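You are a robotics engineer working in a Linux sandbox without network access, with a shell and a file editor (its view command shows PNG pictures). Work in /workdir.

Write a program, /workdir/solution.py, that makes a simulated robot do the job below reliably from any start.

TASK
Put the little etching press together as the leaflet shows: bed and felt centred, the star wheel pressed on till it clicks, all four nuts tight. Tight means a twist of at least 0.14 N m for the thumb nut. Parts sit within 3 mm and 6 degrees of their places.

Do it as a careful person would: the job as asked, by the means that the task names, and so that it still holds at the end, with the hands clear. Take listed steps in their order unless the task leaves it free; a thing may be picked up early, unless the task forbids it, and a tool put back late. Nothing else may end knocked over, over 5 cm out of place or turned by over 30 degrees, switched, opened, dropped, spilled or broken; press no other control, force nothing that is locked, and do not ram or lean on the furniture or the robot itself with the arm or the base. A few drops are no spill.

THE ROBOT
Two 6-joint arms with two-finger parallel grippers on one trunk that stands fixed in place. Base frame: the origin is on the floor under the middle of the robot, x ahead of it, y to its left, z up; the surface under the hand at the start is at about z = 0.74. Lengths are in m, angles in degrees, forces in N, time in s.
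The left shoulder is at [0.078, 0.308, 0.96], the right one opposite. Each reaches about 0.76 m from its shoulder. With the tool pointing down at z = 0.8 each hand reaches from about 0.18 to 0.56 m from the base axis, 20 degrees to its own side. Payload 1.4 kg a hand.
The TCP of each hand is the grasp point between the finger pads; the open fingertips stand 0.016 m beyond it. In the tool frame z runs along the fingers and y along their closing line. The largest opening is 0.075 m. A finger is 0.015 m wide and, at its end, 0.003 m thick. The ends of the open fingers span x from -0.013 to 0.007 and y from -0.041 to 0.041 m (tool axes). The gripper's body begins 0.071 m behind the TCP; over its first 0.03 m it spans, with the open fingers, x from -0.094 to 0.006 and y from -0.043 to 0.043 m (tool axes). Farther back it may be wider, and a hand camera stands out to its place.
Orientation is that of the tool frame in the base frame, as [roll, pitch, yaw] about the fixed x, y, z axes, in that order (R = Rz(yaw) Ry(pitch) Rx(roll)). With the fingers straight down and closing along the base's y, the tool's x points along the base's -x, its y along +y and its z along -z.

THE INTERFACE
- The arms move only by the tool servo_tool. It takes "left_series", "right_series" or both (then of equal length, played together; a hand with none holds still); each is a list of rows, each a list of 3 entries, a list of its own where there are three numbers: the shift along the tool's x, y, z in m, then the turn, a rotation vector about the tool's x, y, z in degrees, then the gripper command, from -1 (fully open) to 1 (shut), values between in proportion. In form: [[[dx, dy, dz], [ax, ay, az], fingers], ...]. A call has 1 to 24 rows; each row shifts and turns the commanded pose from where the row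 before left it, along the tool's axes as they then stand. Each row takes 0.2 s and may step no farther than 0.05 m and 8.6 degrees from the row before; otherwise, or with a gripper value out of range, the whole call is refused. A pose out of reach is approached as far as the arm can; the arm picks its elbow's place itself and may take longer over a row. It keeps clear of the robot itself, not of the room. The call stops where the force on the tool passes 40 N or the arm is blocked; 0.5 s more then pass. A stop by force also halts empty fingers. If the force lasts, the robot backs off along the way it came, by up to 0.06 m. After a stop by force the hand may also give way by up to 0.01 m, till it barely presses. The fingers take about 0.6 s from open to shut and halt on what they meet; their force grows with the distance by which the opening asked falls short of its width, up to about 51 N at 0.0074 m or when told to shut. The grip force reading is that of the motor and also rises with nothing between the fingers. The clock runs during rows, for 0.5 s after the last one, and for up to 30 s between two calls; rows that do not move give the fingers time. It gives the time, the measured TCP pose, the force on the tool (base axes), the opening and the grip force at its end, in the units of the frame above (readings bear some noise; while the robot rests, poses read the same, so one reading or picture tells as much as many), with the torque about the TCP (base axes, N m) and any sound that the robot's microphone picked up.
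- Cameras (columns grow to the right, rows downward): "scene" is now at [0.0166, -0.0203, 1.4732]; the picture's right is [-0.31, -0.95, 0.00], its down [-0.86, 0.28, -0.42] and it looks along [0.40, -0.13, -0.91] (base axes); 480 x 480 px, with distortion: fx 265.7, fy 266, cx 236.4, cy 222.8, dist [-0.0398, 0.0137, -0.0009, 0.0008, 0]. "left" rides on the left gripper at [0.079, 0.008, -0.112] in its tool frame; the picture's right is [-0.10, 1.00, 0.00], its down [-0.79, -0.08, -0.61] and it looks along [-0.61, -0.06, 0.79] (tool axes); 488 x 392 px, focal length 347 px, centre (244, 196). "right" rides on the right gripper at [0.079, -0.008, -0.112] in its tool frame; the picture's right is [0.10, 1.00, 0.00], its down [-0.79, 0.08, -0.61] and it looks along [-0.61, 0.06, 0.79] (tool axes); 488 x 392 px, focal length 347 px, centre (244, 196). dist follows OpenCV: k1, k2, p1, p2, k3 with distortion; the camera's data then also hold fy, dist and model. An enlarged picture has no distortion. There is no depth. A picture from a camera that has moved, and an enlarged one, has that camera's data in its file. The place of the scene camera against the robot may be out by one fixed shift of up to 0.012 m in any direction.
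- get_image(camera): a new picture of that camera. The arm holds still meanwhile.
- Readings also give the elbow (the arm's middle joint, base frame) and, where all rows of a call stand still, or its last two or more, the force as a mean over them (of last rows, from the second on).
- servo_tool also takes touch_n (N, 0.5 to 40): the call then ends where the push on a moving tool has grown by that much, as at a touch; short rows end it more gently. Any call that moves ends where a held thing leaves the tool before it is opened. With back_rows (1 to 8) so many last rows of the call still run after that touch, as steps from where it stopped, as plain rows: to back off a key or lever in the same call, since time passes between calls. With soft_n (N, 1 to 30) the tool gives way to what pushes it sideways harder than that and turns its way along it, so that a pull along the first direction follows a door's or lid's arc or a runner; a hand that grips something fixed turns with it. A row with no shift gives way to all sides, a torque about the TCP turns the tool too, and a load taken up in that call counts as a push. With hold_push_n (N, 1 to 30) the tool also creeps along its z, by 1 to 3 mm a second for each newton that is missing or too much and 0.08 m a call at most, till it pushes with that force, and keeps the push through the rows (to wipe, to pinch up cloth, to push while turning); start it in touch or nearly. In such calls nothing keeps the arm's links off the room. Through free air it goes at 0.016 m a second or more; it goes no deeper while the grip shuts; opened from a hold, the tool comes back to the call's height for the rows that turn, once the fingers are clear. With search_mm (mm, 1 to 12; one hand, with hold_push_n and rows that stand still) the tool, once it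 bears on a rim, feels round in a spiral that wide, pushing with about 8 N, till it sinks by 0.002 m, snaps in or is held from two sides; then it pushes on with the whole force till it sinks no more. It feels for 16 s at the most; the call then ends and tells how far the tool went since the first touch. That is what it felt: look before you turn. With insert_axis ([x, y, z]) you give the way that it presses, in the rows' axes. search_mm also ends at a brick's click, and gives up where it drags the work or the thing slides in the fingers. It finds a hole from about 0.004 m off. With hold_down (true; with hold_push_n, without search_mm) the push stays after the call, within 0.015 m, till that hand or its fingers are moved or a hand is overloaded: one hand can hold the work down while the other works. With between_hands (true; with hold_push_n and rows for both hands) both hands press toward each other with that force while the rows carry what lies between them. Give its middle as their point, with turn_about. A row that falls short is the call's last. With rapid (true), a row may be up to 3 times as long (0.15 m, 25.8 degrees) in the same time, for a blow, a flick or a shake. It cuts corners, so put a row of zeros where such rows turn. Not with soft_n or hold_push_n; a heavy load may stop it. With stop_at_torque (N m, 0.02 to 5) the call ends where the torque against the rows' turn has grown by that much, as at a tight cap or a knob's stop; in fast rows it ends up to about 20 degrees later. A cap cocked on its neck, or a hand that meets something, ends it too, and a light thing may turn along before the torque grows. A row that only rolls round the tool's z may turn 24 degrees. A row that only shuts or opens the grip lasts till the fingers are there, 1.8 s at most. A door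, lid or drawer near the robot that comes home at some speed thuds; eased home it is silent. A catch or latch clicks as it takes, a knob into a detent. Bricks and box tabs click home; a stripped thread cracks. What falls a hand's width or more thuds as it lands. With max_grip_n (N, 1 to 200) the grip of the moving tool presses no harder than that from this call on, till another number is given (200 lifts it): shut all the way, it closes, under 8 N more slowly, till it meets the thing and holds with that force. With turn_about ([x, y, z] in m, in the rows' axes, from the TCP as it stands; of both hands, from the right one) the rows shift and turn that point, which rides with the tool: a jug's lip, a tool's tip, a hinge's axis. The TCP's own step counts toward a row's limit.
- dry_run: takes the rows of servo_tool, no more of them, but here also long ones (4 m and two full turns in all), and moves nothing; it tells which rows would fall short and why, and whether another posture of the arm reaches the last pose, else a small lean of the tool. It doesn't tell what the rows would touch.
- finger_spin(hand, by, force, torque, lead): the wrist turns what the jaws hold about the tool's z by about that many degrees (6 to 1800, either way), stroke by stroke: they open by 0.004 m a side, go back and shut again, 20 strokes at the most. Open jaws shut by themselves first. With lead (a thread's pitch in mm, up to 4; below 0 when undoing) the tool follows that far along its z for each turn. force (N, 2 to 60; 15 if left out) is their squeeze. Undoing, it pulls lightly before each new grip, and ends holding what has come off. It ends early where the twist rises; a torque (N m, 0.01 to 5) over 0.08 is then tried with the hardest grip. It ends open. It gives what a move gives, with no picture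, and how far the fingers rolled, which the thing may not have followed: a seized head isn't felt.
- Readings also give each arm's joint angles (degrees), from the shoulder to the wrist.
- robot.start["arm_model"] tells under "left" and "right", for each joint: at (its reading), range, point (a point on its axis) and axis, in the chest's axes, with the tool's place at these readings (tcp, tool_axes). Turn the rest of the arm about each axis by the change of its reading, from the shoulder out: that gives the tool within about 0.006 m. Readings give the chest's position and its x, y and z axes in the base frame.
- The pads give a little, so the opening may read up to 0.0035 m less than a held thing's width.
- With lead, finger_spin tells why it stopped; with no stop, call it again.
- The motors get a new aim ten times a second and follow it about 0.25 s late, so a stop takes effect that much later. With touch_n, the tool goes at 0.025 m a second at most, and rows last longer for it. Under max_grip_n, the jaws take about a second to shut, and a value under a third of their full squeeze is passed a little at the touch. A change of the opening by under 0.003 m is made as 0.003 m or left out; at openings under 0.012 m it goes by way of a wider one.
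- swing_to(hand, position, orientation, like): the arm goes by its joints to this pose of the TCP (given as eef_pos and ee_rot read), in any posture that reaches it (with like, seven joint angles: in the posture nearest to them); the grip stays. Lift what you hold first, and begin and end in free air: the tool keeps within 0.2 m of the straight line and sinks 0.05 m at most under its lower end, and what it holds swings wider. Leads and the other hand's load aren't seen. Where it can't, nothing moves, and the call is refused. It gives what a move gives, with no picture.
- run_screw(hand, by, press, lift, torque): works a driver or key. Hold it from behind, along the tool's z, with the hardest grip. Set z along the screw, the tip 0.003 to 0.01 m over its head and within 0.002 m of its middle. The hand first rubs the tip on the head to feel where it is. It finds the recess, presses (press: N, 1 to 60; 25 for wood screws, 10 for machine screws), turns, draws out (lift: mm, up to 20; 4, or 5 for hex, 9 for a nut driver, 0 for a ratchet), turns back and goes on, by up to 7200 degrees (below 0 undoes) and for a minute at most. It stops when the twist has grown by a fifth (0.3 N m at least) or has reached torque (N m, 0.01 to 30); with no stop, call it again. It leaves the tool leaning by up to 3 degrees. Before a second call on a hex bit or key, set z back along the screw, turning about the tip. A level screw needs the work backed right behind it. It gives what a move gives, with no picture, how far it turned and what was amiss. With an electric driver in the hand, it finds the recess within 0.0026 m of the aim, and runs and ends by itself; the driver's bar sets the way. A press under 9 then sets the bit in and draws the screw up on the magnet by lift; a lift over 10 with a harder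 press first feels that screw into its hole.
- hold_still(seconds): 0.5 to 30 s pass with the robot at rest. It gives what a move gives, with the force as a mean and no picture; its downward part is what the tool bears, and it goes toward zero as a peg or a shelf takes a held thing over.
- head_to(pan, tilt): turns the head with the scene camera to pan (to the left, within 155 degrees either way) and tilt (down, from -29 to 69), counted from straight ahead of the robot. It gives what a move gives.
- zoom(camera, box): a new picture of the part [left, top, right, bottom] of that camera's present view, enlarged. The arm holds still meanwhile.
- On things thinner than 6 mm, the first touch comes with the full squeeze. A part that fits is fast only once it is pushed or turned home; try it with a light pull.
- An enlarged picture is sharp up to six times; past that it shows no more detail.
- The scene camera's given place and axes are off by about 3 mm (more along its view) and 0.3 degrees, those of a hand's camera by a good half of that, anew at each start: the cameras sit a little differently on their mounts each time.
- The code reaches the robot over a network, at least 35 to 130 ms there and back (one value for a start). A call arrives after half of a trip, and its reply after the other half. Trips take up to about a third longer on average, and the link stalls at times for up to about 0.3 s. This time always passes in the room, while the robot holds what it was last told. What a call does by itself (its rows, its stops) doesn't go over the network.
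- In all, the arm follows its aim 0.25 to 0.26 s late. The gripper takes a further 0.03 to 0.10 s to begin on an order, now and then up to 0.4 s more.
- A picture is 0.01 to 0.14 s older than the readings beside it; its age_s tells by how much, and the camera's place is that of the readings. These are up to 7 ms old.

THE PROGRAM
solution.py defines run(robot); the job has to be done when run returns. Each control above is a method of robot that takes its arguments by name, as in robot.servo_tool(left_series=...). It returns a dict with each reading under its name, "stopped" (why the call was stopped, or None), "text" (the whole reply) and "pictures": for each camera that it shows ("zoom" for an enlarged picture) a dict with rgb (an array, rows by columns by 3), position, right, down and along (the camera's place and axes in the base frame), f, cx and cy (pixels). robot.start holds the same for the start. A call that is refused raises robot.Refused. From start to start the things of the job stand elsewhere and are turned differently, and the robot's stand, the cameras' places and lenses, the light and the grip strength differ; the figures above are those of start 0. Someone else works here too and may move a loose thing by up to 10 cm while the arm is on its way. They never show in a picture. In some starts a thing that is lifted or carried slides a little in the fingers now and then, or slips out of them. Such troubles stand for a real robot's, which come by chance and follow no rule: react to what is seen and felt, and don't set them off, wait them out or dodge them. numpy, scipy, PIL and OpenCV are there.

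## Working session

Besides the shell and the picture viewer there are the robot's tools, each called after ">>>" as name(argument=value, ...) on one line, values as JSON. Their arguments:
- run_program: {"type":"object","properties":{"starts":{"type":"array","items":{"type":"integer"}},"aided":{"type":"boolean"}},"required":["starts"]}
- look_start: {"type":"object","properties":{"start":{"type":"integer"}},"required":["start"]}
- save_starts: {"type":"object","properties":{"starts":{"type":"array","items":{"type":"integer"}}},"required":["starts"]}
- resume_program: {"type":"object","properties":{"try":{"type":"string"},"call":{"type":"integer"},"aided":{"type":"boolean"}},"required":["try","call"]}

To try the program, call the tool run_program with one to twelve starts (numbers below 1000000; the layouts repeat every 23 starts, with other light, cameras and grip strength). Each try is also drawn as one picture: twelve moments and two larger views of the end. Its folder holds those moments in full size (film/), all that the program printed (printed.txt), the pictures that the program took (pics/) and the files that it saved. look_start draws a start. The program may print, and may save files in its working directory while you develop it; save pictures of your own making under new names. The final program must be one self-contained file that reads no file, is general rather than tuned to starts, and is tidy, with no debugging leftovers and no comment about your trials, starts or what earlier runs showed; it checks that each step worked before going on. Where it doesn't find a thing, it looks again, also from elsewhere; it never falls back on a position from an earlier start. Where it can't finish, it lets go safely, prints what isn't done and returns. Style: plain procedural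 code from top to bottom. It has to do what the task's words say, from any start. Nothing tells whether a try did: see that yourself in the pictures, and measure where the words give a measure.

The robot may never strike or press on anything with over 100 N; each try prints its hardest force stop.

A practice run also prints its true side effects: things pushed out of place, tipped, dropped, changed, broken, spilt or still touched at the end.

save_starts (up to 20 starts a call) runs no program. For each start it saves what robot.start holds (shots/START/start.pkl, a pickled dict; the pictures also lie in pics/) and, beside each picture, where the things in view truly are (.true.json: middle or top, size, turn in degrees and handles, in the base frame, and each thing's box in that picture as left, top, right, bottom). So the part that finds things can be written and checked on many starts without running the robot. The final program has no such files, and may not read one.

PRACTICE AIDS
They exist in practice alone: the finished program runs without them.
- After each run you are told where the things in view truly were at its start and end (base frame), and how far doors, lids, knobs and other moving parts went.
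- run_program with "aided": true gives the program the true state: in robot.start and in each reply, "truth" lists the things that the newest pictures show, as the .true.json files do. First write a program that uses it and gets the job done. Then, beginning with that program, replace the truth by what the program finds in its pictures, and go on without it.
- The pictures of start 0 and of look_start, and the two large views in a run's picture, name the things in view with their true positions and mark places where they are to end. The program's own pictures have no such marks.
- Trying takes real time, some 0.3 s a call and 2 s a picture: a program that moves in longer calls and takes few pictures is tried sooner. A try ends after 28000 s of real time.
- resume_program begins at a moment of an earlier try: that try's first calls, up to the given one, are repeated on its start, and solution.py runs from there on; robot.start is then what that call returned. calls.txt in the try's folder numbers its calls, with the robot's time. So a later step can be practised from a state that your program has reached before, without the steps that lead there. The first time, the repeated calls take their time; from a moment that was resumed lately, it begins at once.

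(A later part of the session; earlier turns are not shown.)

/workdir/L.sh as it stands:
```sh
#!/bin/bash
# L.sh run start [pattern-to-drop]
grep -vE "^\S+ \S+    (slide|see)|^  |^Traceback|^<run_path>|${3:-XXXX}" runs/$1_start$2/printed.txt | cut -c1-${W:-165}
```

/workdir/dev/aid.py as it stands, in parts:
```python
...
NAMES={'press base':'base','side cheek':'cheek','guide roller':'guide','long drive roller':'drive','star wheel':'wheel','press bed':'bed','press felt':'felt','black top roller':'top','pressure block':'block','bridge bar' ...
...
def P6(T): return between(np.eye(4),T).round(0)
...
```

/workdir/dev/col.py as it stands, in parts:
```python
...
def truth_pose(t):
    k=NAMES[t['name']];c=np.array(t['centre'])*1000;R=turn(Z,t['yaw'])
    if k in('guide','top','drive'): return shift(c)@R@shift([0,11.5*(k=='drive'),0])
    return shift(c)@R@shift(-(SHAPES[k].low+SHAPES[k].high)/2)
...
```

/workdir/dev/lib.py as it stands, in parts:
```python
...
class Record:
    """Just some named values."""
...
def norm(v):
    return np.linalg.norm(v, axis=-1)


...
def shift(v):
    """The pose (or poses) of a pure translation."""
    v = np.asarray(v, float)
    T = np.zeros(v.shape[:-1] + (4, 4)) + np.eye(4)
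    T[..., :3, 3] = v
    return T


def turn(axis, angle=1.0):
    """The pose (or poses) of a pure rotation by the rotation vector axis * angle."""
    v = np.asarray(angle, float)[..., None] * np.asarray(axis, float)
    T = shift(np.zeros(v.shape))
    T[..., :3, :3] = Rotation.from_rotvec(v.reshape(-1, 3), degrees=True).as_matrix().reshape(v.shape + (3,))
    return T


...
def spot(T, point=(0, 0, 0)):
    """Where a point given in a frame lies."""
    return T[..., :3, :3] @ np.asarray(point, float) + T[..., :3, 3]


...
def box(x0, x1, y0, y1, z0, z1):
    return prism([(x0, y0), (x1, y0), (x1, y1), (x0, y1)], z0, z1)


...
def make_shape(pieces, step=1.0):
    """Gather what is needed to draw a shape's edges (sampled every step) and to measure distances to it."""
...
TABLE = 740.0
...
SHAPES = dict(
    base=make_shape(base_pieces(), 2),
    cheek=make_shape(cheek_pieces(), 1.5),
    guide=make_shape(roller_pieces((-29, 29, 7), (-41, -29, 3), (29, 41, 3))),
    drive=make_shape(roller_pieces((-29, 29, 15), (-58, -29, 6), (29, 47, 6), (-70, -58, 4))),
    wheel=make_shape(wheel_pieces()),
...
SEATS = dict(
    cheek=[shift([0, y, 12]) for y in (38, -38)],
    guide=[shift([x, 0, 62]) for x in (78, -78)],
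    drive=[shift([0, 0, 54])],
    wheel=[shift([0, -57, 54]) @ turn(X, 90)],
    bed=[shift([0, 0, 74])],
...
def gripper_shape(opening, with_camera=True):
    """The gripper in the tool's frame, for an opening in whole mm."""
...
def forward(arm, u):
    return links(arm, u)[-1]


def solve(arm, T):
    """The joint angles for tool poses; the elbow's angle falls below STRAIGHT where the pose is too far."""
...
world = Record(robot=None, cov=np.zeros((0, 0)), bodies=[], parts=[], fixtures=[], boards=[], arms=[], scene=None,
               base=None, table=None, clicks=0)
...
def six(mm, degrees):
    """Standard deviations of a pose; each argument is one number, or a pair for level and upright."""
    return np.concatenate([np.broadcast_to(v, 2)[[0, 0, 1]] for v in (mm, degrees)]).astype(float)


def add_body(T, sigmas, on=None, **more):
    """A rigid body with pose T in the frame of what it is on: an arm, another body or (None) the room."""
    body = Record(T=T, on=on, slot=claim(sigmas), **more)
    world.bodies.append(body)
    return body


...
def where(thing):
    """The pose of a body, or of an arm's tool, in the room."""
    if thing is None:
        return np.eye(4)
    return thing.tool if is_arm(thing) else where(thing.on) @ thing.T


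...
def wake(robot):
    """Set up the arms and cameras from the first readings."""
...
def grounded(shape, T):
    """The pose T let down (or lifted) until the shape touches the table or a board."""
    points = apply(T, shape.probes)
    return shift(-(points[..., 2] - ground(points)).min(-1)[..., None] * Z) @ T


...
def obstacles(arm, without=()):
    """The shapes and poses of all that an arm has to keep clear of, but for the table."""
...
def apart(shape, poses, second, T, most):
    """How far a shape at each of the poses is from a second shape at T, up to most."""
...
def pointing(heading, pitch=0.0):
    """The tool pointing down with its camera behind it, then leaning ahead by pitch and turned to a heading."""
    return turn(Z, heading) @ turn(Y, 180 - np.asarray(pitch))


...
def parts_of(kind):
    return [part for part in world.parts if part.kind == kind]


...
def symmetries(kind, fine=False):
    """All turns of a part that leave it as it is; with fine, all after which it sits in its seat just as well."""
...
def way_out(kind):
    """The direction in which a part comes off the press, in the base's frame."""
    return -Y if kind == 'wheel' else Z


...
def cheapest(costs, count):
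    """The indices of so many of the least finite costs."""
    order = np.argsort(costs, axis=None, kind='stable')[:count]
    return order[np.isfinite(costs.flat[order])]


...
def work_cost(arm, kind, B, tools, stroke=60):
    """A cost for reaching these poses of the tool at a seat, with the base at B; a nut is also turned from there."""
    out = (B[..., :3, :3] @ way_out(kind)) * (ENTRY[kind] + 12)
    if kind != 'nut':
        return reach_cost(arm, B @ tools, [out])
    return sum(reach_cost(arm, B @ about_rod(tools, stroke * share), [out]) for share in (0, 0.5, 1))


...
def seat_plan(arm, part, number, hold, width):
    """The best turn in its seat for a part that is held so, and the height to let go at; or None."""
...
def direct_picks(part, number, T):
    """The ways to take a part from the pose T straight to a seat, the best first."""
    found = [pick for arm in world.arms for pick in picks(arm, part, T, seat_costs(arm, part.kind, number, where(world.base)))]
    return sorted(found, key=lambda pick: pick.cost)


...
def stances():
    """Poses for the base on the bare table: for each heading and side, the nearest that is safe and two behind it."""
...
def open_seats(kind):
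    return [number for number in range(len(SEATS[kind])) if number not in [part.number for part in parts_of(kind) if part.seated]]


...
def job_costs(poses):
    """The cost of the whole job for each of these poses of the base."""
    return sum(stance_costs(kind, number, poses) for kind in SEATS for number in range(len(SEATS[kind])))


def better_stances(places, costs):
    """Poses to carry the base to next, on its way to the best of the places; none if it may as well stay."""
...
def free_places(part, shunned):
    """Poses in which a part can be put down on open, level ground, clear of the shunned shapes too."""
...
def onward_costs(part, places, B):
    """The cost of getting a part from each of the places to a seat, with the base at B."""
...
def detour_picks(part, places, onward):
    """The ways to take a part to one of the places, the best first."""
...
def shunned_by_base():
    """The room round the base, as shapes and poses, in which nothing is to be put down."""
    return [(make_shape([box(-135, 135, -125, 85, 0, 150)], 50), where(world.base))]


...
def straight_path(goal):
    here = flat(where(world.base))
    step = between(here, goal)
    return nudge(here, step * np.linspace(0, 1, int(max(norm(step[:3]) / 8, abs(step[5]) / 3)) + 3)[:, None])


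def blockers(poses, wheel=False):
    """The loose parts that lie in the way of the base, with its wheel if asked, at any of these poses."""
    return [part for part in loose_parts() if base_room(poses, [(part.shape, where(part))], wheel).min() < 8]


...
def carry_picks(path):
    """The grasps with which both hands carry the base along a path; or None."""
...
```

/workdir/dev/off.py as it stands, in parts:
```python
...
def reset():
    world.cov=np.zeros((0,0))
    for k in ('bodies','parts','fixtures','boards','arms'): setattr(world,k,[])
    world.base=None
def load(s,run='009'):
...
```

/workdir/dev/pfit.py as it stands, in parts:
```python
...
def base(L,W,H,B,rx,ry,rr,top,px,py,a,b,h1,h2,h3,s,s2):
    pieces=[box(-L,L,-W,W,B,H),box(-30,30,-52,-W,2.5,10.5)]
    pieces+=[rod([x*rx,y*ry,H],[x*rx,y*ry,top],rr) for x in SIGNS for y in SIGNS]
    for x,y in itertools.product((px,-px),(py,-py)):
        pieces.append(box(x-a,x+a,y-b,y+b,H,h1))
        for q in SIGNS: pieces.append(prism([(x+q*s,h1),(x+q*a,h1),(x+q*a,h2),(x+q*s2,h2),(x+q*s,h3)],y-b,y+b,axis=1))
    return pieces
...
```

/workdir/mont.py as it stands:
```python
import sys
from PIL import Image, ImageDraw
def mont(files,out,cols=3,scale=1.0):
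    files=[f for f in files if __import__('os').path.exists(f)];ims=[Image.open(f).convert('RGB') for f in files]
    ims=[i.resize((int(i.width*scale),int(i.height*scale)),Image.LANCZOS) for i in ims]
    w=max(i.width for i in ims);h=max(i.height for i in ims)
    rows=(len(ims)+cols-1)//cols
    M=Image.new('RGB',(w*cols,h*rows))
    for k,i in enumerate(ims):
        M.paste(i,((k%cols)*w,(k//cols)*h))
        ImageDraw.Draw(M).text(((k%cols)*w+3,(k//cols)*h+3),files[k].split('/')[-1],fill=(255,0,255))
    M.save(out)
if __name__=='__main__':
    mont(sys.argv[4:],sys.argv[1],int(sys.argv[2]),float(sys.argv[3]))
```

```bash
cd /workdir && W=220 ./L.sh 031 1 "arrive|together" | grep -n -A40 "grip wheel" | head -70; cat dev/plan.py dev/ck.py
```

```text
115:[344 t591] grip wheel right True cost 13.2 open 20.3 hold [ -8.   8.  33.  47. 113. -27.] lean 60 
116-[350 t605] measure True wheel miss [-5.  27.1  4.8 -1.9  0.   0.1] in hand [  24.    0.   26.  -46. -112.   27.] 
117-[353 t608] measure True wheel miss [-2.  25.9  5.9  0.5  0.  -0.1] in hand [  25.    1.   26.  -46. -112.   27.] 
118-[356 t611] measure True wheel miss [ 1.  16.1 -0.3  0.2  0.  -0. ] in hand [  25.    1.   26.  -46. -112.   27.] 
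119-[359 t618] line_up miss [ 0.6 17.2  0.1  0.2  0.  -0.1] 
120-[363 t622] measure True wheel miss [ 1.4  1.5  0.   0.9  0.  -0.1] in hand [  25.    1.   26.  -46. -112.   27.] 
121-[363 t622] lower True drop 0.0 miss [ 1.4  1.5  0.   0.9  0.  -0.1] 
122-[364 t626] push_in None (12,) F [-5.62 11.88  0.49] T [-0.13 -0.12  0.04] miss [ 2.9 -2.   2.1  3.6  0.  -1. ] 
123-[365 t628] push_in None (18,) F [-11.18  16.14   3.85] T [-0.09 -0.05  0.11] miss [ 4.5 -4.8  4.4  7.   0.  -1.2] 
124-[373 t646]   STOP servo_tool stopped in row 5 (left hand): touch
125-[374 t648] hold_down True F [ 1.7  -2.77 19.8 ] 
126-[375 t650] push_in None (23,) F [-11.88  13.26   8.27] T [-0.06 -0.09  0.16] miss [ 7.3 -5.9 11.4 16.2  0.  -2.9] 
127-[376 t652]   TEXT servo_tool right hand out of reach, approached as far as the arm can: row 6 (row 6: the arm would meet the robot's body; short by 0.0 m and 0.0 degrees)
128-[376 t652] push_in fell short (27,) F [-18.99  18.9   12.27] T [ 0.01 -0.01  0.22] miss [ 8.  -8.7 15.1 20.6  0.  -3.7] 
129-[377 t653]   TEXT servo_tool right hand out of reach, approached as far as the arm can: row 1 (row 1: the arm would meet the robot's body; short by 0.0 m and 0.0 degrees)
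130-[377 t653] push_in fell short (30,) F [-19.6  19.3  12.5] T [-0.01 -0.05  0.17] miss [ 8.1 -8.7 15.1 20.8  0.  -3.7] 
131-[378 t654]   TEXT servo_tool right hand out of reach, approached as far as the arm can: row 1 (row 1: the arm would meet the robot's body; short by 0.0 m and 0.0 degrees)
132-[378 t654] push_in fell short (30,) F [-20.8  19.7  13.4] T [ 0.01 -0.08  0.24] miss [ 8.2 -8.9 15.3 21.   0.  -3.6] 
133-[383 t665] measure False wheel miss [ 9.  -8.7 15.5 21.5  0.  -3.7] in hand [  25.    1.   26.  -46. -112.   27.] 
134-[386 t669] measure True wheel miss [ 2.1  0.6  0.7 -7.5  0.   3.5] in hand [  22.    1.   21.  -49. -111.   29.] 
135-[389 t674]   TEXT servo_tool right hand out of reach, approached as far as the arm can: row 2 (row 2: joint 4 at its end (1 is at the shoulder); short by 0.008 m and 0.0 degrees)
136-[391 t674] measure False wheel miss [ 0.  0. -0. -0.  0.  0.] in hand  
137-[394 t684] measure False wheel miss [ 0.  0. -0. -0.  0.  0.] in hand  
138-[396 t693] TROUBLE the wheel does not sit right
139-[396 t693] checkpoint trouble
140-[432 t768] TROUBLE no way to take the wheel
141-[432 t768] checkpoint trouble
142-[432 t768] TROUBLE no way to take the wheel
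143-[432 t768] checkpoint trouble
144-[432 t768] TROUBLE no way to take the wheel
145-[432 t768] checkpoint trouble
146-[432 t768] TROUBLE no way to take the wheel
147-[432 t768] checkpoint trouble
148-[432 t768] checkpoint end
from off import *
from col import truth_pose
import json,glob
STAND={0:(0,0),1:(0,50),7:(50,50),13:(50,100),10:(100,100),2:(100,150),16:(150,150),4:(100,200),3:(100,250)}
def scene(s,yaw=0):
    reset();st=pickle.load(open('/workdir/shots/0/start.pkl','rb'))
    class R: start=st
    wake(R)
    for a in world.arms:
        a.read=solve(a,shift([200,500*a.side,1010])@pointing(40*a.side,10));a.tool=forward(a,a.read)
    d=np.r_[STAND[s],0];world.d=d
    for c in ((440,110),(445,-410)): world.boards.append(add_body(shift(np.r_[c,TABLE]+d),six(1,1),shape=make_shape([box(-150,150,-120,120,0,9)],4)))
    world.fixtures.append(Record(shape=make_shape([box(630,1000,-420,30,740,1020)],50),T=shift(d),on=None,found=True))
    world.rim=np.array([[245,-900,740],[245,700,740],[1000,700,740],[1000,-900,740.]])+d;world.table=ConvexHull(world.rim[:,:2]).equations
    def P(k,x,y,z,yaw):
        p=add_body(shift(np.r_[x,y,z]+d)@turn(Z,yaw),six(1,1),kind=k,shape=SHAPES[k],found=True,seated=False,number=None);world.parts.append(p);return p
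    world.base=P('base',450,-150,744,yaw)
    for y in (60,170): P('cheek',555,y,749,90)
    for y in (28,80): P('guide',400,y,756,90)
    P('drive',382,-327,764,-90);P('wheel',335,-480,749,45);P('bed',552,-415,762,90);P('felt',470,-445,759.5,90);P('top',385,-389,764,90)
    P('block',381,218,763,144);P('block',395,140,763,90)
    for y in (60,170): P('bridge',475,y,762,90)
    for x,y in ((297,223),(295,171),(438,120),(330,60)): P('nut',x,y,756,0)
if __name__=='__main__':
  for k in SEATS:
    t0=time.time();n=len(grasps(k).costs);print(k,n,[len(ways(k,i).costs) for i in range(len(SEATS[k]))],np.round(ways(k,0).costs.min(),1),round(time.time()-t0),end='; ',flush=True)
  print()
  for a in sys.argv[1:]:
    s,yaw=map(int,a.split(':'));scene(s,yaw);t0=time.time();world.stances=stances();world.stance_costs={};o=[f'{len(world.stances)}']
    for kind in SEATS:
      while open_seats(kind):
        now,B=next_step(kind)
        if len(B): B=world.base.T=B[0];o.append(f"MOVE({B[0,3]:.0f},{B[1,3]:.0f},{np.arctan2(B[1,0],B[0,0])/RAD:.0f}) {time.time()-t0:.0f}s");continue
        n=now[0];p=[p for p in parts_of(kind) if not p.seated][0]
        c=direct_picks(p,n,where(p))
        if c: c=c[0];q=seat_plan(c.arm,p,n,c.square,c.width);o.append(f"{kind} {c.arm.name[0]}{c.cost:.0f}"+(f" d{q.drop:.0f}" if q and q.drop else '' if q else ' NOSEAT'))
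        else:
            pl=free_places(p,[]);ow=onward_costs(p,pl,where(world.base));c=detour_picks(p,pl,ow) if len(pl) else [];o.append(f"{kind} VIA({len(pl)}) "+(f"{c[0].arm.name[0]}{c[0].cost:.0f}" if c else 'NONE'))
        p.T=SEATS[kind][n];p.on=world.base;p.seated=True;p.number=n
    print(s,STAND[s],' | '.join(o),f'{time.time()-t0:.0f}s',flush=True)
from off import *
def ck(run,n):
    import glob
    d=glob.glob(f'/workdir/runs/{run}*')[0]
    world.__dict__.update(Up(open(f'{d}/ck_{int(n):04d}.pkl','rb')).load())
```

```bash
cd /workdir && ls shots/3 shots/3/pics 2>/dev/null | head -20; python3 - <<'E'
import json,glob
f=glob.glob('/workdir/shots/3/**/*scene*.true.json',recursive=True)[0]
d=json.load(open(f))
for t in (d if isinstance(d,list) else d.get('things',d)): print(t)
E
cat dev/col.py | head -40; cat dev/off.py
```

```text
shots/3:
pics
start.pkl

shots/3/pics:
000_left.json
000_left.png
000_left.true.json
000_right.json
000_right.png
000_right.true.json
000_scene.json
000_scene.png
000_scene.true.json
{'name': 'press base', 'centre': [0.511, 0.103, 0.817], 'size': [0.21, 0.102, 0.155], 'yaw': -76.0, 'tilt': 0, 'foot_top_z': [0.74, 0.895], 'box': [205, 175, 269, 230]}
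{'name': 'side cheek', 'centre': [0.655, 0.42, 0.805], 'size': [0.078, 0.016, 0.112], 'yaw': -90.0, 'tilt': 0, 'foot_top_z': [0.749, 0.86], 'box': [141, 140, 171, 170]}
{'name': 'pressure block', 'centre': [0.507, 0.426, 0.763], 'size': [0.02, 0.023, 0.028], 'yaw': -23.0, 'tilt': 0, 'foot_top_z': [0.749, 0.777], 'box': [137, 191, 147, 201]}
{'name': 'bridge bar', 'centre': [0.575, 0.42, 0.762], 'size': [0.078, 0.016, 0.01], 'yaw': -90.0, 'tilt': 0, 'foot_top_z': [0.757, 0.767], 'box': [140, 177, 163, 185]}
{'name': 'guide roller', 'centre': [0.5, 0.33, 0.756], 'size': [0.014, 0.014, 0.082], 'yaw': -90.0, 'tilt': 90, 'foot_top_z': [0.749, 0.763], 'box': [164, 194, 174, 215]}
{'name': 'side cheek', 'centre': [0.655, 0.31, 0.805], 'size': [0.078, 0.016, 0.112], 'yaw': -90.0, 'tilt': 0, 'foot_top_z': [0.749, 0.86], 'box': [172, 144, 200, 175]}
{'name': 'pressure block', 'centre': [0.36, 0.406, 0.751], 'size': [0.02, 0.023, 0.028], 'yaw': -105.0, 'tilt': 90, 'foot_top_z': [0.74, 0.763], 'box': [125, 233, 137, 244]}
{'name': 'bridge bar', 'centre': [0.575, 0.31, 0.762], 'size': [0.078, 0.016, 0.01], 'yaw': -90.0, 'tilt': 0, 'foot_top_z': [0.757, 0.767], 'box': [170, 182, 194, 191]}
{'name': 'guide roller', 'centre': [0.5, 0.278, 0.756], 'size': [0.014, 0.014, 0.082], 'yaw': -90.0, 'tilt': 90, 'foot_top_z': [0.749, 0.763], 'box': [180, 196, 189, 217]}
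{'name': 'long drive roller', 'centre': [0.464, -0.073, 0.764], 'size': [0.03, 0.03, 0.117], 'yaw': -92.0, 'tilt': 90, 'foot_top_z': [0.748, 0.78]}
{'name': 'press bed', 'centre': [0.646, -0.157, 0.762], 'size': [0.2, 0.056, 0.01], 'yaw': -92.0, 'tilt': 0, 'foot_top_z': [0.757, 0.767]}
{'name': 'press felt', 'centre': [0.563, -0.185, 0.759], 'size': [0.14, 0.054, 0.005], 'yaw': -92.0, 'tilt': 0, 'foot_top_z': [0.757, 0.762], 'box': [309, 205, 351, 225]}
{'name': 'star wheel', 'centre': [0.452, -0.222, 0.765], 'size': [0.104, 0.104, 0.032], 'yaw': -47.0, 'tilt': 0, 'foot_top_z': [0.749, 0.781], 'box': [328, 232, 355, 259]}
{'name': 'thumb nut', 'centre': [0.484, 0.494, 0.751], 'size': [0.024, 0.024, 0.014], 'yaw': 176.0, 'tilt': 47, 'foot_top_z': [0.735, 0.766], 'box': [118, 197, 125, 204]}
{'name': 'thumb nut', 'centre': [0.38, 0.492, 0.752], 'size': [0.024, 0.024, 0.014], 'yaw': -126.0, 'tilt': 90, 'foot_top_z': [0.735, 0.769], 'box': [105, 224, 112, 232]}
{'name': 'thumb nut', 'centre': [0.466, 0.447, 0.756], 'size': [0.024, 0.024, 0.014], 'yaw': -1.0, 'tilt': 0, 'foot_top_z': [0.749, 0.763], 'box': [128, 202, 136, 210]}
from off import *
def truth_pose(t):
    k=NAMES[t['name']];c=np.array(t['centre'])*1000;R=turn(Z,t['yaw'])
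    if k in('guide','top','drive'): return shift(c)@R@shift([0,11.5*(k=='drive'),0])
    return shift(c)@R@shift(-(SHAPES[k].low+SHAPES[k].high)/2)
def mask_of(shape,T,view,which=None):
    m=np.zeros(view.rgb.shape[:2],np.uint8);M=inverse(where(view.camera))@T
    for i,s in enumerate(shape.solids):
        if which is None or i in which: cv2.fillConvexPoly(m,cv2.convexHull((pixels(view,apply(M,s))*8-4).astype(np.int32)),1,shift=3)
    return m
if __name__=='__main__':
  stats={}
  for s in (0,3,7,10,12,13,14,16):
    tiles,truth,wide=load(s);v=mosaic(tiles);out=[]
    for t in truth:
        k=NAMES[t['name']]
        if t['tilt'] not in (0,90) or (t['tilt']==90 and k not in('guide','top','drive')): print(s,k,t['tilt'],t['centre']);continue
        T=truth_pose(t);p=add_body(T,six(0.7,(0.2,0.7)),kind=k,shape=SHAPES[k],found=True);world.parts.append(p)
    for p in world.parts: ok=sight(p,v,0.4);out.append((p.kind,round(p.last.score,2)))
    print(s,out,between(world.scene.given,world.scene.T))
    L=np.log(v.smooth+4);F=np.stack([L[...,0]-L[...,1],L[...,2]-L[...,1],L.mean(2)],-1)
    b=where([p for p in world.parts if p.kind=='cheek'][0])
    def patch(P):
        u,w=pixels(v,apply(inverse(where(v.camera)),np.array([P],float)))[0].astype(int);return F[w-12:w+12,u-12:u+12].reshape(-1,3)
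    c=spot(b);tb=np.median(patch([c[0]-120,c[1]-400,740]),0);print('table',tb,'wood',np.median(patch([c[0]-35,c[1]-50,749]),0))
    for p in world.parts:
        for name,which in {'wheel':[('hub',[0]),('ball',[2,4,6,8])],'base':[('base',[0])],'cheek':[('cheek',[1,2])]}.get(p.kind,[(p.kind,[0] if p.kind in('guide','top','drive') else None)]):
            m=cv2.erode(mask_of(p.shape,where(p),v,which),np.ones((3,3)))>0;stats.setdefault(name,[]).append(F[m][::max(1,m.sum()//300)]-tb)
    stats.setdefault('wood',[]).append(np.concatenate([patch([c[0]-d,c[1]-50,749]) for d in (25,35,45)])-tb)
    stats.setdefault('table',[]).append(np.concatenate([patch([c[0]-d,c[1]+y,740]) for d in (0,100,250) for y in (-420,150,-800)])-tb)
  for k,a in stats.items():
    a=np.concatenate(a);print(k,*[np.percentile(a[:,i],[3,20,50,80,97]) for i in range(3)])
from lib import *
exec(open('/workdir/dev/aid.py').read())
import lib
def reset():
    world.cov=np.zeros((0,0))
    for k in ('bodies','parts','fixtures','boards','arms'): setattr(world,k,[])
    world.base=None
def load(s,run='009'):
    st,tiles,truth,reply,wide=pickle.load(open(f'/workdir/runs/{run}_start{s}/cap.pkl','rb'))
    reset()
    class R: start=st
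    wake(R);note_reply(reply)
    T={}
    for tl in truth:
        for t in tl or []: T[(t['name'],tuple(t['centre']))]=t
    return tiles,list(T.values()),wide
def mosaic(tiles,f=1200):
    spans=np.array([[(np.array(c)-[t['cx'],t['cy']])/t['f']*f for c in ([0,0],t['rgb'].shape[1::-1])] for t in tiles])
    low=np.floor(spans[:,0].min(0));size=np.ceil(spans[:,1].max(0)-low).astype(int)
    rgb=np.zeros((size[1],size[0],3),np.uint8)
    for t,(a,b) in zip(tiles,spans-low):
        k=f/t['f'];i,j=np.ceil(a+2).astype(int),np.floor(b-2).astype(int)
        M=np.array([[k,0,0],[0,k,0]]);M[:,2]=a-i+0.5*k-0.5
        rgb[i[1]:j[1],i[0]:j[0]]=cv2.warpAffine(t['rgb'],M,tuple(map(int,j-i)),flags=cv2.INTER_CUBIC,borderMode=cv2.BORDER_REPLICATE)
    return make_view(world.scene,rgb,f,-low)
if __name__=='__main__':
    ims=[]
    for s in (3,16):
        tiles,truth,wide=load(s);v=mosaic(tiles);print(v.size,[round(t['f']) for t in tiles],[t['name'] for t in truth]);ims.append(cv2.resize(v.rgb,None,fx=.65,fy=.65,interpolation=cv2.INTER_AREA))
    sheet(ims,'/tmp/a.png',1)
```

View /workdir/start0/pics/000_scene.png

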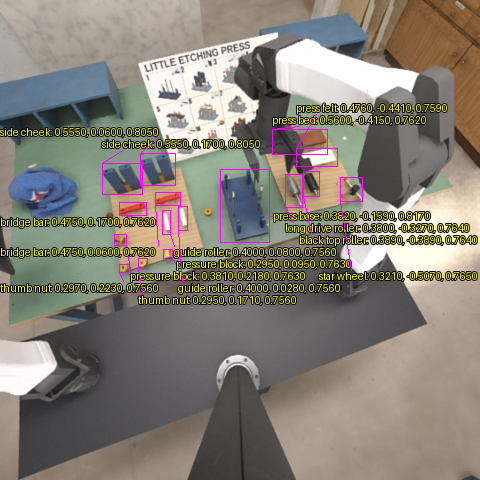

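```bash
cd /workdir/dev && cat > plan.py <<'E'
from off import *
from col import truth_pose
import json,glob
def truths(s):
    T={}
    for f in glob.glob(f'/workdir/shots/{s}/pics/*.true.json'):
        d=json.load(open(f))
        for t in (d if isinstance(d,list) else d.get('things',d)): T[t['name'],tuple(t['centre'])]=t
    return list(T.values())
STAND={0:(0,0)}
for v,ks in {(0,50):(1,5,12),(50,50):(7,17),(50,100):(13,),(100,100):(6,8,10,14),(100,150):(2,),(150,150):(16,),(100,200):(4,9,11,15,18),(100,250):(3,19)}.items():
    for k in ks: STAND[k]=v
NOM=dict(base=[(420,-150,744,0)],cheek=[(555,60,749,90),(555,170,749,90)],guide=[(400,28,756,90),(400,80,756,90)],drive=[(382,-327,764,-90)],wheel=[(335,-480,749,45)],bed=[(552,-415,762,90)],felt=[(470,-440,759.5,90)],top=[(385,-389,764,90)],block=[(381,218,763,144),(395,140,763,90)],bridge=[(475,60,762,90),(475,170,762,90)],nut=[(297,223,756,0),(295,171,756,0),(438,120,756,0),(330,60,756,0)])
def scene(s):
    reset();st=pickle.load(open('/workdir/shots/0/start.pkl','rb'))
    class R: start=st
    wake(R)
    for a in world.arms:
        a.read=solve(a,shift([200,500*a.side,1010])@pointing(40*a.side,10));a.tool=forward(a,a.read)
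    d=np.r_[STAND[s],0];world.d=d
    for c in ((440,110),(445,-410)): world.boards.append(add_body(shift(np.r_[c,TABLE]+d),six(1,1),shape=make_shape([box(-150,150,-120,120,0,9)],4)))
    world.fixtures.append(Record(shape=make_shape([box(630,1000,-420,30,740,1020)],50),T=shift(d),on=None,found=True))
    world.rim=np.array([[245,-900,740],[245,700,740],[1000,700,740],[1000,-900,740.]])+d;world.table=ConvexHull(world.rim[:,:2]).equations
    ts=truths(s);guessed=[]
    for k,noms in NOM.items():
        mine=[t for t in ts if NAMES.get(t['name'])==k];poses=[]
        for t in mine:
            T=truth_pose(t)
            if k in('block','nut') and t['tilt']>20: T=grounded(SHAPES[k],T@turn(X,90))
            poses.append(T)
        for n in sorted(noms,key=lambda n:-min([norm(spot(T)-n[:3]-d) for T in poses],default=0)):
            if len(poses)<len(noms): poses.append(shift(n[:3]+d)@turn(Z,n[3]));guessed.append(k)
        for T in poses: world.parts.append(add_body(T,six(1,1),kind=k,shape=SHAPES[k],found=True,seated=False,number=None))
    world.base=world.parts[0];return guessed
def sim(s):
    g=scene(s);t0=time.time();o=[f'{P6(where(world.base))[[0,1,5]]}']
    places=stances();costs=job_costs(places);best=cheapest(costs,3);o.append('best '+' '.join(f'{P6(places[i])[[0,1,5]]}{costs[i]:.0f}' for i in best))
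    for _ in range(5):
        goals=better_stances(places,costs)
        if not len(goals): break
        for goal in goals:
            if carry_picks(straight_path(goal)): world.base.T=goal;o.append(f'MOVE{P6(goal)[[0,1,5]]}');break
        else: o.append('NOCARRY');break
    o.append(f'J{job_costs(where(world.base)[None])[0]:.0f}')
    for kind in SEATS:
      while open_seats(kind):
        n=open_seats(kind)[0];loose=[p for p in parts_of(kind) if not p.seated]
        if kind=='wheel': o.append(f"strays {[p.kind for p in blockers(where(world.base)[None],True)]}")
        c=sorted([(c,p) for p in loose for c in direct_picks(p,n,where(p))[:4]],key=lambda x:x[0].cost);p=loose[0];q=None
        for c0,p0 in c:
            q=seat_plan(c0.arm,p0,n,c0.square,c0.width)
            if q: p=p0;o.append(f"{kind} {c0.arm.name[0]}{c0.cost:.0f}"+(f" d{q.drop:.0f}" if q.drop else ''));break
        if not q:
            pl=free_places(p,shunned_by_base());ow=onward_costs(p,pl,where(world.base));c1=detour_picks(p,pl,ow) if len(pl) else [];o.append(f"{kind} {'NOSEAT ' if c else ''}VIA({len(pl)},{ow.min():.0f}) "+(f"{c1[0].arm.name[0]}{c1[0].cost:.0f}" if c1 else 'NONE'))
        p.T=SEATS[kind][n];p.on=world.base;p.seated=True;p.number=n
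    print(s,STAND[s],'guessed',g,' | '.join(o),f'{time.time()-t0:.0f}s\n',flush=True)
if __name__=='__main__':
    for a in sys.argv[1:]: sim(int(a))
E
(python3 plan.py 0 1 7 13 10 6 2 > /tmp/p1.txt 2>&1 &) ; timeout 560 python3 plan.py 16 4 9 3 19 14 17 > /tmp/p2.txt 2>&1; cat /tmp/p1.txt /tmp/p2.txt
```

```text
0 (0, 0) guessed ['nut', 'nut'] [ 382. -158.   -4.] | best [356. -80.   0.]84 [ 356. -100.    0.]88 [386. -80.   0.]89 | MOVE[356. -80.   0.] | J84 | cheek l1 | cheek l3 | guide r7 | guide l5 | drive r17 d38 | strays [] | wheel r6 | bed NOSEAT VIA(286,7) r22 | felt r10 | top r3 | block r1 | block l3 | bridge l8 | bridge l9 | nut r6 d9 | nut r8 d9 | nut l5 d9 | nut l9 d9 73s

1 (0, 50) guessed ['nut', 'nut'] [ 460. -133. -164.] | best [356. -30.   0.]76 [356. -50.   0.]80 [362. -50.  15.]80 | MOVE[356. -70. 180.] | J95 | cheek l2 | cheek l1 | guide l5 | guide r9 | drive VIA(408,17) r17 | strays [] | wheel VIA(420,4) r19 | bed r3 | felt r10 | top r3 | block l3 d3 | block l2 | bridge l9 | bridge l8 | nut r5 d9 | nut l5 d9 | nut l12 d9 | nut l7 d9 10s

7 (50, 50) guessed ['nut', 'nut'] [ 506. -112.   97.] | best [404. -50.   0.]106 [410. -50.  15.]107 [404. -30.   0.]107 | MOVE[404. -50.   0.] | J106 | cheek l1 | cheek l3 | guide r14 | guide l5 | drive r17 d38 | strays [] | wheel r6 | bed r13 | felt r12 d4 | top r3 | block l2 | block l21 d6 | bridge l8 | bridge l9 | nut l8 d9 | nut r8 d9 | nut l6 d9 | nut l9 d9 6s

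13 (50, 100) guessed ['nut', 'nut'] [535. -55. -80.] | best [350. -30. -90.]91 [404.  10.   0.]92 [380. -30. -90.]93 | NOCARRY | J578 | cheek VIA(360,1) l3 | cheek l5 | guide r14 | guide l6 | drive r19 d38 | strays [] | wheel VIA(312,40) r41 | bed VIA(150,40) r51 | felt r17 | top r5 d6 | block r8 d6 | block l5 | bridge l17 | bridge VIA(794,12) NONE | nut r14 d9 | nut r15 d9 | nut l19 d9 | nut l13 d9 11s

10 (100, 100) guessed ['nut', 'nut'] [ 543.  -53. -102.] | best [422. -50. -75.]107 [404. -50. -90.]119 [ 422.  -50. -105.]119 | MOVE[422. -50. -75.] | J107 | cheek l4 | cheek l3 | guide r18 | guide l5 | drive r17 d38 | strays [] | wheel NOSEAT VIA(200,4) r8 | bed VIA(82,12) NONE | felt r12 | top r3 | block l3 | block l2 d3 | bridge l11 | bridge l10 | nut r12 d9 | nut l11 d9 | nut l9 d9 | nut l7 d9 6s

6 (100, 100) guessed ['nut', 'nut'] [539. -57. -84.] | best [422. -40. -75.]114 [464. -20.  30.]126 [464.   0.  15.]126 | MOVE[422. -40. -75.] | J114 | cheek l3 | cheek l3 | guide r18 | guide l5 | drive r17 d38 | strays [] | wheel NOSEAT VIA(180,5) r8 | bed VIA(64,12) NONE | felt r12 | top r3 | block l3 | block l2 | bridge l11 | bridge l17 | nut l9 d9 | nut l9 d9 | nut l9 d9 | nut VIA(560,6) l22 8s

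16 (150, 150) guessed ['top', 'nut'] [548.  50.   7.] | best [512.  30.  30.]156 [506.  10.  45.]163 [512.  10.  30.]165 | NOCARRY | J595 | cheek l4 | cheek l18 | guide VIA(190,5) NONE | guide l9 | drive r19 d30 | strays [] | wheel VIA(116,40) r41 | bed VIA(22,40) NONE | felt VIA(68,40) r64 | top r6 d6 | block l3 | block l5 | bridge l16 | bridge l20 | nut l14 d9 | nut l17 d9 | nut l9 d9 | nut VIA(515,12) l23 78s

4 (100, 200) guessed ['nut', 'nut'] [ 582.   60. -132.] | best [ 422.   60. -105.]90 [422.  60. -75.]92 [434.  60. -90.]93 | MOVE[ 422.   60. -105.] | J90 | cheek l3 | cheek l3 | guide l9 | guide l5 | drive r17 d38 | strays [] | wheel NOSEAT VIA(212,4) r5 | bed VIA(78,12) NONE | felt r17 | top r4 d3 | block l2 | block l1 | bridge l10 | bridge l8 | nut l8 d9 | nut l6 d9 | nut l7 d9 | nut l5 d9 6s

9 (100, 200) guessed ['nut', 'nut'] [552.  27.  90.] | best [ 422.   50. -105.]96 [434.  70. -90.]97 [422.  50. -75.]99 | MOVE[464.  70.  30.] | J104 | cheek l3 | cheek l3 | guide l12 | guide l5 | drive r17 d38 | strays [] | wheel r6 | bed VIA(82,14) NONE | felt r19 | top r4 d3 | block l1 | block l3 | bridge l10 | bridge l12 | nut l5 d9 | nut l11 d9 | nut l6 d9 | nut VIA(548,8) l15 7s

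3 (100, 250) guessed ['top', 'nut'] [512. 103. -76.] | best [ 422.  100. -105.]110 [434. 120. -90.]110 [434. 100. -90.]111 | MOVE[434. 120. -90.] | J110 | cheek l3 | cheek l3 | guide l8 | guide l5 | drive r19 d38 | strays [] | wheel NOSEAT VIA(200,4) r4 | bed VIA(90,13) NONE | felt r17 | top r5 d6 | block l2 | block l20 d6 | bridge l9 | bridge l8 | nut l7 d9 | nut l5 d9 | nut VIA(552,5) l19 | nut VIA(532,5) l18 10s

19 (100, 250) guessed ['nut', 'nut'] [ 514.   97. -103.] | best [434. 120. -90.]87 [ 422.  100. -105.]88 [434. 100. -90.]89 | MOVE[434. 120. -90.] | J87 | cheek l3 | cheek l3 | guide l8 | guide l5 | drive r19 d38 | strays [] | wheel NOSEAT VIA(204,4) r4 | bed VIA(80,16) NONE | felt r17 | top r5 d6 | block l2 | block l2 | bridge l9 | bridge l8 | nut l7 d9 | nut l5 d9 | nut l6 d9 | nut l5 d9 6s

14 (100, 100) guessed ['nut', 'nut'] [ 572.  -61. -155.] | best [422. -40. -75.]102 [422. -60. -75.]115 [452. -40. -75.]115 | MOVE[422. -40. -75.] | J102 | cheek l3 | cheek l3 | guide r18 | guide l5 | drive r17 d38 | strays [] | wheel NOSEAT VIA(200,5) r8 | bed VIA(78,12) NONE | felt r11 | top r3 | block l3 | block l2 d3 | bridge l9 | bridge l11 | nut r12 d9 | nut l9 d9 | nut l9 d9 | nut l6 d9 7s

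17 (50, 50) guessed ['nut', 'nut'] [ 485. -162.    0.] | best [404. -40.   0.]100 [404. -60.   0.]100 [410. -60.  15.]102 | MOVE[404. -40.   0.] | J100 | cheek l1 | cheek l3 | guide r14 | guide l5 | drive r17 d38 | strays [] | wheel r6 | bed r15 | felt r12 | top r3 | block l2 | block l3 | bridge l8 | bridge l9 | nut l6 d9 | nut r8 d9 | nut l6 d9 | nut l8 d9 6s
```

```bash
cd /workdir/dev && cat > t.py <<'E'
from plan import *
def upto(kind):
    for k in SEATS:
        if k==kind: break
        for n,p in enumerate(parts_of(k)): p.T=SEATS[k][n];p.on=world.base;p.seated=True;p.number=n
def why(s,B,kind):
    scene(s);world.base.T=shift([*B[:2],744])@turn(Z,B[2]);upto(kind);p=parts_of(kind)[0];B=where(world.base)
    for c in direct_picks(p,0,where(p))[:4]:
        seats=SEATS[kind][0]@symmetries(kind,True);costs=work_cost(c.arm,kind,B,seats@c.square);near=cheapest(costs,3)
        print(s,kind,c.arm.name,round(c.cost,1),P6(c.square),costs[near])
        for i in near[:2]:
            tool=B@seats[i]@c.square;print('  tool z',tool[:3,2],'x',tool[:3,0],'u',solve(c.arm,tool).round())
            names=[b.kind for b in world.parts if b is not p]+['board','board','fix','grip','l1','l2','l3','trunk']
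            for m in (0,28):
                T=shift(m*B[:3,:3]@way_out(kind))@tool
                print('   ',m,[(n,round(d,1)) for n,(sh,A) in zip(names,obstacles(c.arm,[p])) if (d:=apart(gripper_shape(round(c.width+7)),T[None],sh,A,8)[0])<4])
if __name__=='__main__':
    why(10,(422,-50,-75),'wheel');why(4,(422,60,-105),'wheel');why(0,(356,-80,0),'bed')
    for s in range(20):
        print(s,STAND[s],[(NAMES[t['name']],np.round(np.array(t['centre'][:2])*1000-STAND[s]).astype(int).tolist(),t['yaw']) for t in truths(s) if NAMES.get(t['name']) in('bed','felt','wheel','base')])
E
python3 t.py
```

```text
10 wheel right 7.8 [   2.   -2.   36.  -54. -131.  -20.] [2.04 2.18 2.58]
  tool z [ 0.74  0.2  -0.64] x [-0.62 -0.17 -0.77] u [ 49.  16. 149. -29.  25.  23.]
    0 []
    28 [('trunk', np.float64(-16.0))]
  tool z [ 0.78  0.04 -0.62] x [-0.57 -0.36 -0.74] u [ 55.  20. 142. -19.  38.  19.]
    0 []
    28 [('trunk', np.float64(-17.0))]
10 wheel right 7.8 [   2.   -2.   36.  -54. -131.  -20.] [2.04 2.18 2.58]
  tool z [ 0.74  0.2  -0.64] x [-0.62 -0.17 -0.77] u [ 49.  16. 149. -29.  25.  23.]
    0 []
    28 [('trunk', np.float64(-16.0))]
  tool z [ 0.78  0.04 -0.62] x [-0.57 -0.36 -0.74] u [ 55.  20. 142. -19.  38.  19.]
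    0 []
    28 [('trunk', np.float64(-17.0))]
10 wheel right 7.9 [   1.   -1.   34.  -58. -140.  -16.] [3.05 3.38 3.92]
  tool z [ 0.87  0.1  -0.48] x [-0.42 -0.35 -0.84] u [ 57.  24. 150. -43.  42.  13.]
    0 []
    28 [('trunk', np.float64(-12.0))]
  tool z [ 0.9  -0.02 -0.43] x [-0.37 -0.55 -0.75] u [ 61.  28. 144. -36.  53.   6.]
    0 []
    28 [('trunk', np.float64(-15.0))]
10 wheel right 7.9 [ -1.   1.  34. 151. -63.  41.] [3.05 3.38 3.92]
  tool z [ 0.87  0.1  -0.48] x [-0.42 -0.35 -0.84] u [ 57.  24. 150. -43.  42.  13.]
    0 []
    28 [('trunk', np.float64(-12.0))]
  tool z [ 0.9  -0.02 -0.43] x [-0.37 -0.55 -0.75] u [ 61.  28. 144. -36.  53.   6.]
    0 []
    28 [('trunk', np.float64(-15.0))]
4 wheel right 4.0 [ -5.  -5.  31. -54. 131.  20.] [2.04 2.18 2.18]
  tool z [ 0.74 -0.2  -0.64] x [ 0.62 -0.17  0.77] u [ 73.  56.  85.  36.  50. -93.]
    0 [('trunk', np.float64(-3.0))]
    28 [('trunk', np.float64(-30.0))]
  tool z [ 0.78 -0.04 -0.62] x [ 0.57 -0.36  0.74] u [ 73.  51.  99.  13.  50. -93.]
    0 [('trunk', np.float64(-9.0))]
    28 [('trunk', np.float64(-36.0))]
4 wheel right 4.0 [   5.   -5.   31. -144.   60.   53.] [2.04 2.18 2.18]
  tool z [ 0.74 -0.2  -0.64] x [ 0.62 -0.17  0.77] u [ 73.  56.  85.  36.  50. -93.]
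    0 [('trunk', np.float64(-3.0))]
    28 [('trunk', np.float64(-30.0))]
  tool z [ 0.7  -0.36 -0.62] x [0.67 0.03 0.74] u [ 73.  65.  68.  60.  50. -92.]
    0 [('trunk', np.float64(1.0))]
    28 [('trunk', np.float64(-22.0))]
4 wheel right 4.0 [   5.   -5.   31. -144.   60.   53.] [2.04 2.18 2.18]
  tool z [ 0.74 -0.2  -0.64] x [ 0.62 -0.17  0.77] u [ 73.  56.  85.  36.  50. -93.]
    0 [('trunk', np.float64(-3.0))]
    28 [('trunk', np.float64(-30.0))]
  tool z [ 0.78 -0.04 -0.62] x [ 0.57 -0.36  0.74] u [ 73.  51.  99.  13.  50. -93.]
    0 [('trunk', np.float64(-9.0))]
    28 [('trunk', np.float64(-36.0))]
4 wheel right 4.0 [ -5.  -5.  31. -54. 131.  20.] [2.04 2.18 2.18]
  tool z [ 0.74 -0.2  -0.64] x [ 0.62 -0.17  0.77] u [ 73.  56.  85.  36.  50. -93.]
    0 [('trunk', np.float64(-3.0))]
    28 [('trunk', np.float64(-30.0))]
  tool z [ 0.7  -0.36 -0.62] x [0.67 0.03 0.74] u [ 73.  65.  68.  60.  50. -92.]
    0 [('trunk', np.float64(1.0))]
    28 [('trunk', np.float64(-22.0))]
0 bed right 13.7 [-63.   0.  10.   0. 150.  -0.] [0.73]
  tool z [ 0.5  -0.   -0.87] x [-0.87 -0.   -0.5 ] u [ 49.  10. 132.  17.  22.  45.]
    0 [('base', np.float64(2.0)), ('cheek', np.float64(3.0)), ('cheek', np.float64(3.0)), ('trunk', np.float64(-14.0))]
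    28 [('trunk', np.float64(-10.0))]
0 bed right 13.7 [-63.   0.  10.   0. 150.   0.] [0.73]
  tool z [ 0.5   0.   -0.87] x [-0.87  0.   -0.5 ] u [ 49.  10. 132.  17.  22.  45.]
    0 [('base', np.float64(2.0)), ('cheek', np.float64(3.0)), ('cheek', np.float64(3.0)), ('trunk', np.float64(-14.0))]
    28 [('trunk', np.float64(-10.0))]
0 bed right 14.0 [-64.   0.   9.   0. 140.  -0.] [1.31]
  tool z [ 0.64 -0.   -0.77] x [-0.77 -0.   -0.64] u [ 54.   8. 139.   7.  31.  47.]
    0 [('trunk', np.float64(-25.0))]
    28 [('trunk', np.float64(-25.0))]
0 bed right 14.0 [-64.   0.   9.   0. 140.   0.] [1.31]
  tool z [ 0.64  0.   -0.77] x [-0.77  0.   -0.64] u [ 54.   8. 139.   7.  31.  47.]
    0 [('trunk', np.float64(-25.0))]
    28 [('trunk', np.float64(-25.0))]
0 (0, 0) [('base', [382, -159], -4.0), ('bed', [560, -415], -93.0), ('felt', [476, -441], -93.0), ('wheel', [321, -507], 99.0)]
1 (0, 50) [('base', [460, -182], -164.0), ('bed', [541, -410], -93.0), ('felt', [457, -436], -93.0), ('wheel', [346, -470], -48.0)]
2 (100, 150) [('base', [462, -141], 54.0), ('bed', [552, -415], -90.0), ('felt', [470, -445], -90.0), ('wheel', [360, -508], 162.0)]
3 (100, 250) [('base', [411, -147], -76.0), ('bed', [546, -407], -92.0), ('felt', [463, -435], -92.0), ('wheel', [352, -472], -47.0)]
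4 (100, 200) [('base', [481, -139], -132.0), ('bed', [552, -407], -92.0), ('felt', [469, -435], -92.0), ('wheel', [339, -488], -73.0)]
5 (0, 50) [('base', [474, -171], 30.0), ('bed', [549, -404], -90.0), ('felt', [467, -435], -90.0), ('wheel', [357, -475], -45.0)]
6 (100, 100) [('base', [438, -157], -84.0), ('bed', [552, -415], -90.0), ('felt', [470, -445], -90.0), ('wheel', [319, -497], 168.0)]
7 (50, 50) [('base', [457, -162], 97.0), ('bed', [538, -411], -88.0), ('felt', [457, -444], -88.0), ('wheel', [349, -488], -43.0)]
8 (100, 100) [('base', [431, -179], -10.0), ('bed', [536, -403], -89.0), ('felt', [455, -435], -89.0), ('wheel', [346, -477], -44.0)]
9 (100, 200) [('base', [453, -173], 90.0), ('bed', [552, -415], -90.0), ('felt', [470, -445], -90.0), ('wheel', [360, -485], -45.0)]
10 (100, 100) [('base', [442, -153], -102.0), ('bed', [552, -415], -90.0), ('felt', [470, -445], -90.0), ('wheel', [360, -485], -45.0)]
11 (100, 200) [('base', [452, -155], 74.0), ('bed', [552, -415], -90.0), ('felt', [470, -445], -90.0), ('wheel', [373, -492], -5.0)]
12 (0, 50) [('base', [456, -157], -142.0), ('bed', [547, -415], -91.0), ('felt', [464, -444], -91.0), ('wheel', [319, -484], 94.0)]
13 (50, 100) [('base', [484, -155], -80.0), ('bed', [538, -415], -92.0), ('felt', [455, -442], -92.0), ('wheel', [344, -478], -47.0)]
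14 (100, 100) [('base', [472, -160], -155.0), ('bed', [546, -408], -88.0), ('felt', [464, -441], -88.0), ('wheel', [356, -484], -43.0)]
15 (100, 200) [('base', [477, -188], -169.0), ('bed', [552, -415], -90.0), ('felt', [470, -445], -90.0), ('wheel', [311, -519], 48.0)]
16 (150, 150) [('base', [398, -101], 7.0), ('bed', [554, -414], -91.0), ('felt', [471, -442], -91.0), ('wheel', [345, -492], -101.0)]
17 (50, 50) [('base', [435, -213], 0.0), ('bed', [552, -415], -90.0), ('felt', [470, -445], -90.0), ('wheel', [337, -504], 66.0)]
18 (100, 200) [('base', [443, -119], -179.0), ('bed', [549, -415], -91.0), ('felt', [466, -443], -91.0), ('wheel', [355, -480], -46.0)]
19 (100, 250) [('base', [413, -153], -103.0), ('bed', [536, -403], -89.0), ('felt', [454, -434], -89.0), ('wheel', [334, -492], 26.0)]
```

```bash
cd /workdir && ls runs/031_start12/*guide* | head -5; ls runs/031_start1/*wheel* | head -4; ls runs/0*/*bed* runs/0*/*felt* runs/0*/*bridge* 2>/dev/null | head -20; cat dev/x_inspect.py | head -30
```

```text
runs/031_start12/v_0132_left_guide.jpg
runs/031_start12/v_0135_left_guide.jpg
runs/031_start12/v_0138_left_guide.jpg
runs/031_start12/v_0143_left_guide.jpg
runs/031_start12/v_0146_left_guide.jpg
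runs/031_start1/v_0338_right_wheel.jpg
runs/031_start1/v_0341_right_wheel.jpg
runs/031_start1/v_0346_right_wheel.jpg
runs/031_start1/v_0350_right_wheel.jpg
runs/016_start0/v_0030_left_bridge.jpg
runs/016_start0/v_0032_left_bridge.jpg
runs/016_start0/v_0072_right_bed.jpg
runs/016_start0/v_0074_right_bed.jpg
runs/016_start0/v_0076_right_felt.jpg
runs/016_start0/v_0078_right_felt.jpg
def run(robot):
    wake(Spy(robot));survey()
    out=[]
    for arm in world.arms:
        use(arm);calibrate(arm);settle_red_side()
        find_missing()
        todo=[(p,None) for k in LOOKS if k!='base' for p in [q for q in parts_of(k) if q.found and (where(q)[1,3]>-100)==(arm.side>0)][:1]]
        todo+=[(world.base,np.array(q,float)) for q in ((0,38*arm.side,130),(-78,0,50),(0,0,70))]
        for p,pt in todo:
            for aside,pitch in ((-40,30),(40,10)):
                try: travel(arm,vantage(arm,spot(where(p),(p.shape.low+p.shape.high)/2 if pt is None else pt),190,aside,pitch,20))
                except Trouble as e: log(e);continue
                if pt is None or pt[2]==70: look(arm.camera,[p])
                else: look(arm.camera,[p],apply(where(p),pt+np.array([[40,0,25],[-40,0,-25.]]) if pt[2]>100 else pt+np.array([[0,45,25],[0,-45,-25.]])))
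                v=world.view;out.append((p.kind,v.rgb,v.f,v.centre,inverse(where(v.camera))@where(p),arm.name,arm.opening,arm.camera.T))
    pickle.dump(out,open('views.pkl','wb'))
```

```bash
cd /workdir && python3 mont.py /tmp/a.png 3 1 runs/016_start0/v_00{30,32}_left_bridge.jpg runs/016_start0/v_00{72,74}_right_bed.jpg runs/016_start0/v_00{76,78}_right_felt.jpg
```

```text
(no output)
```

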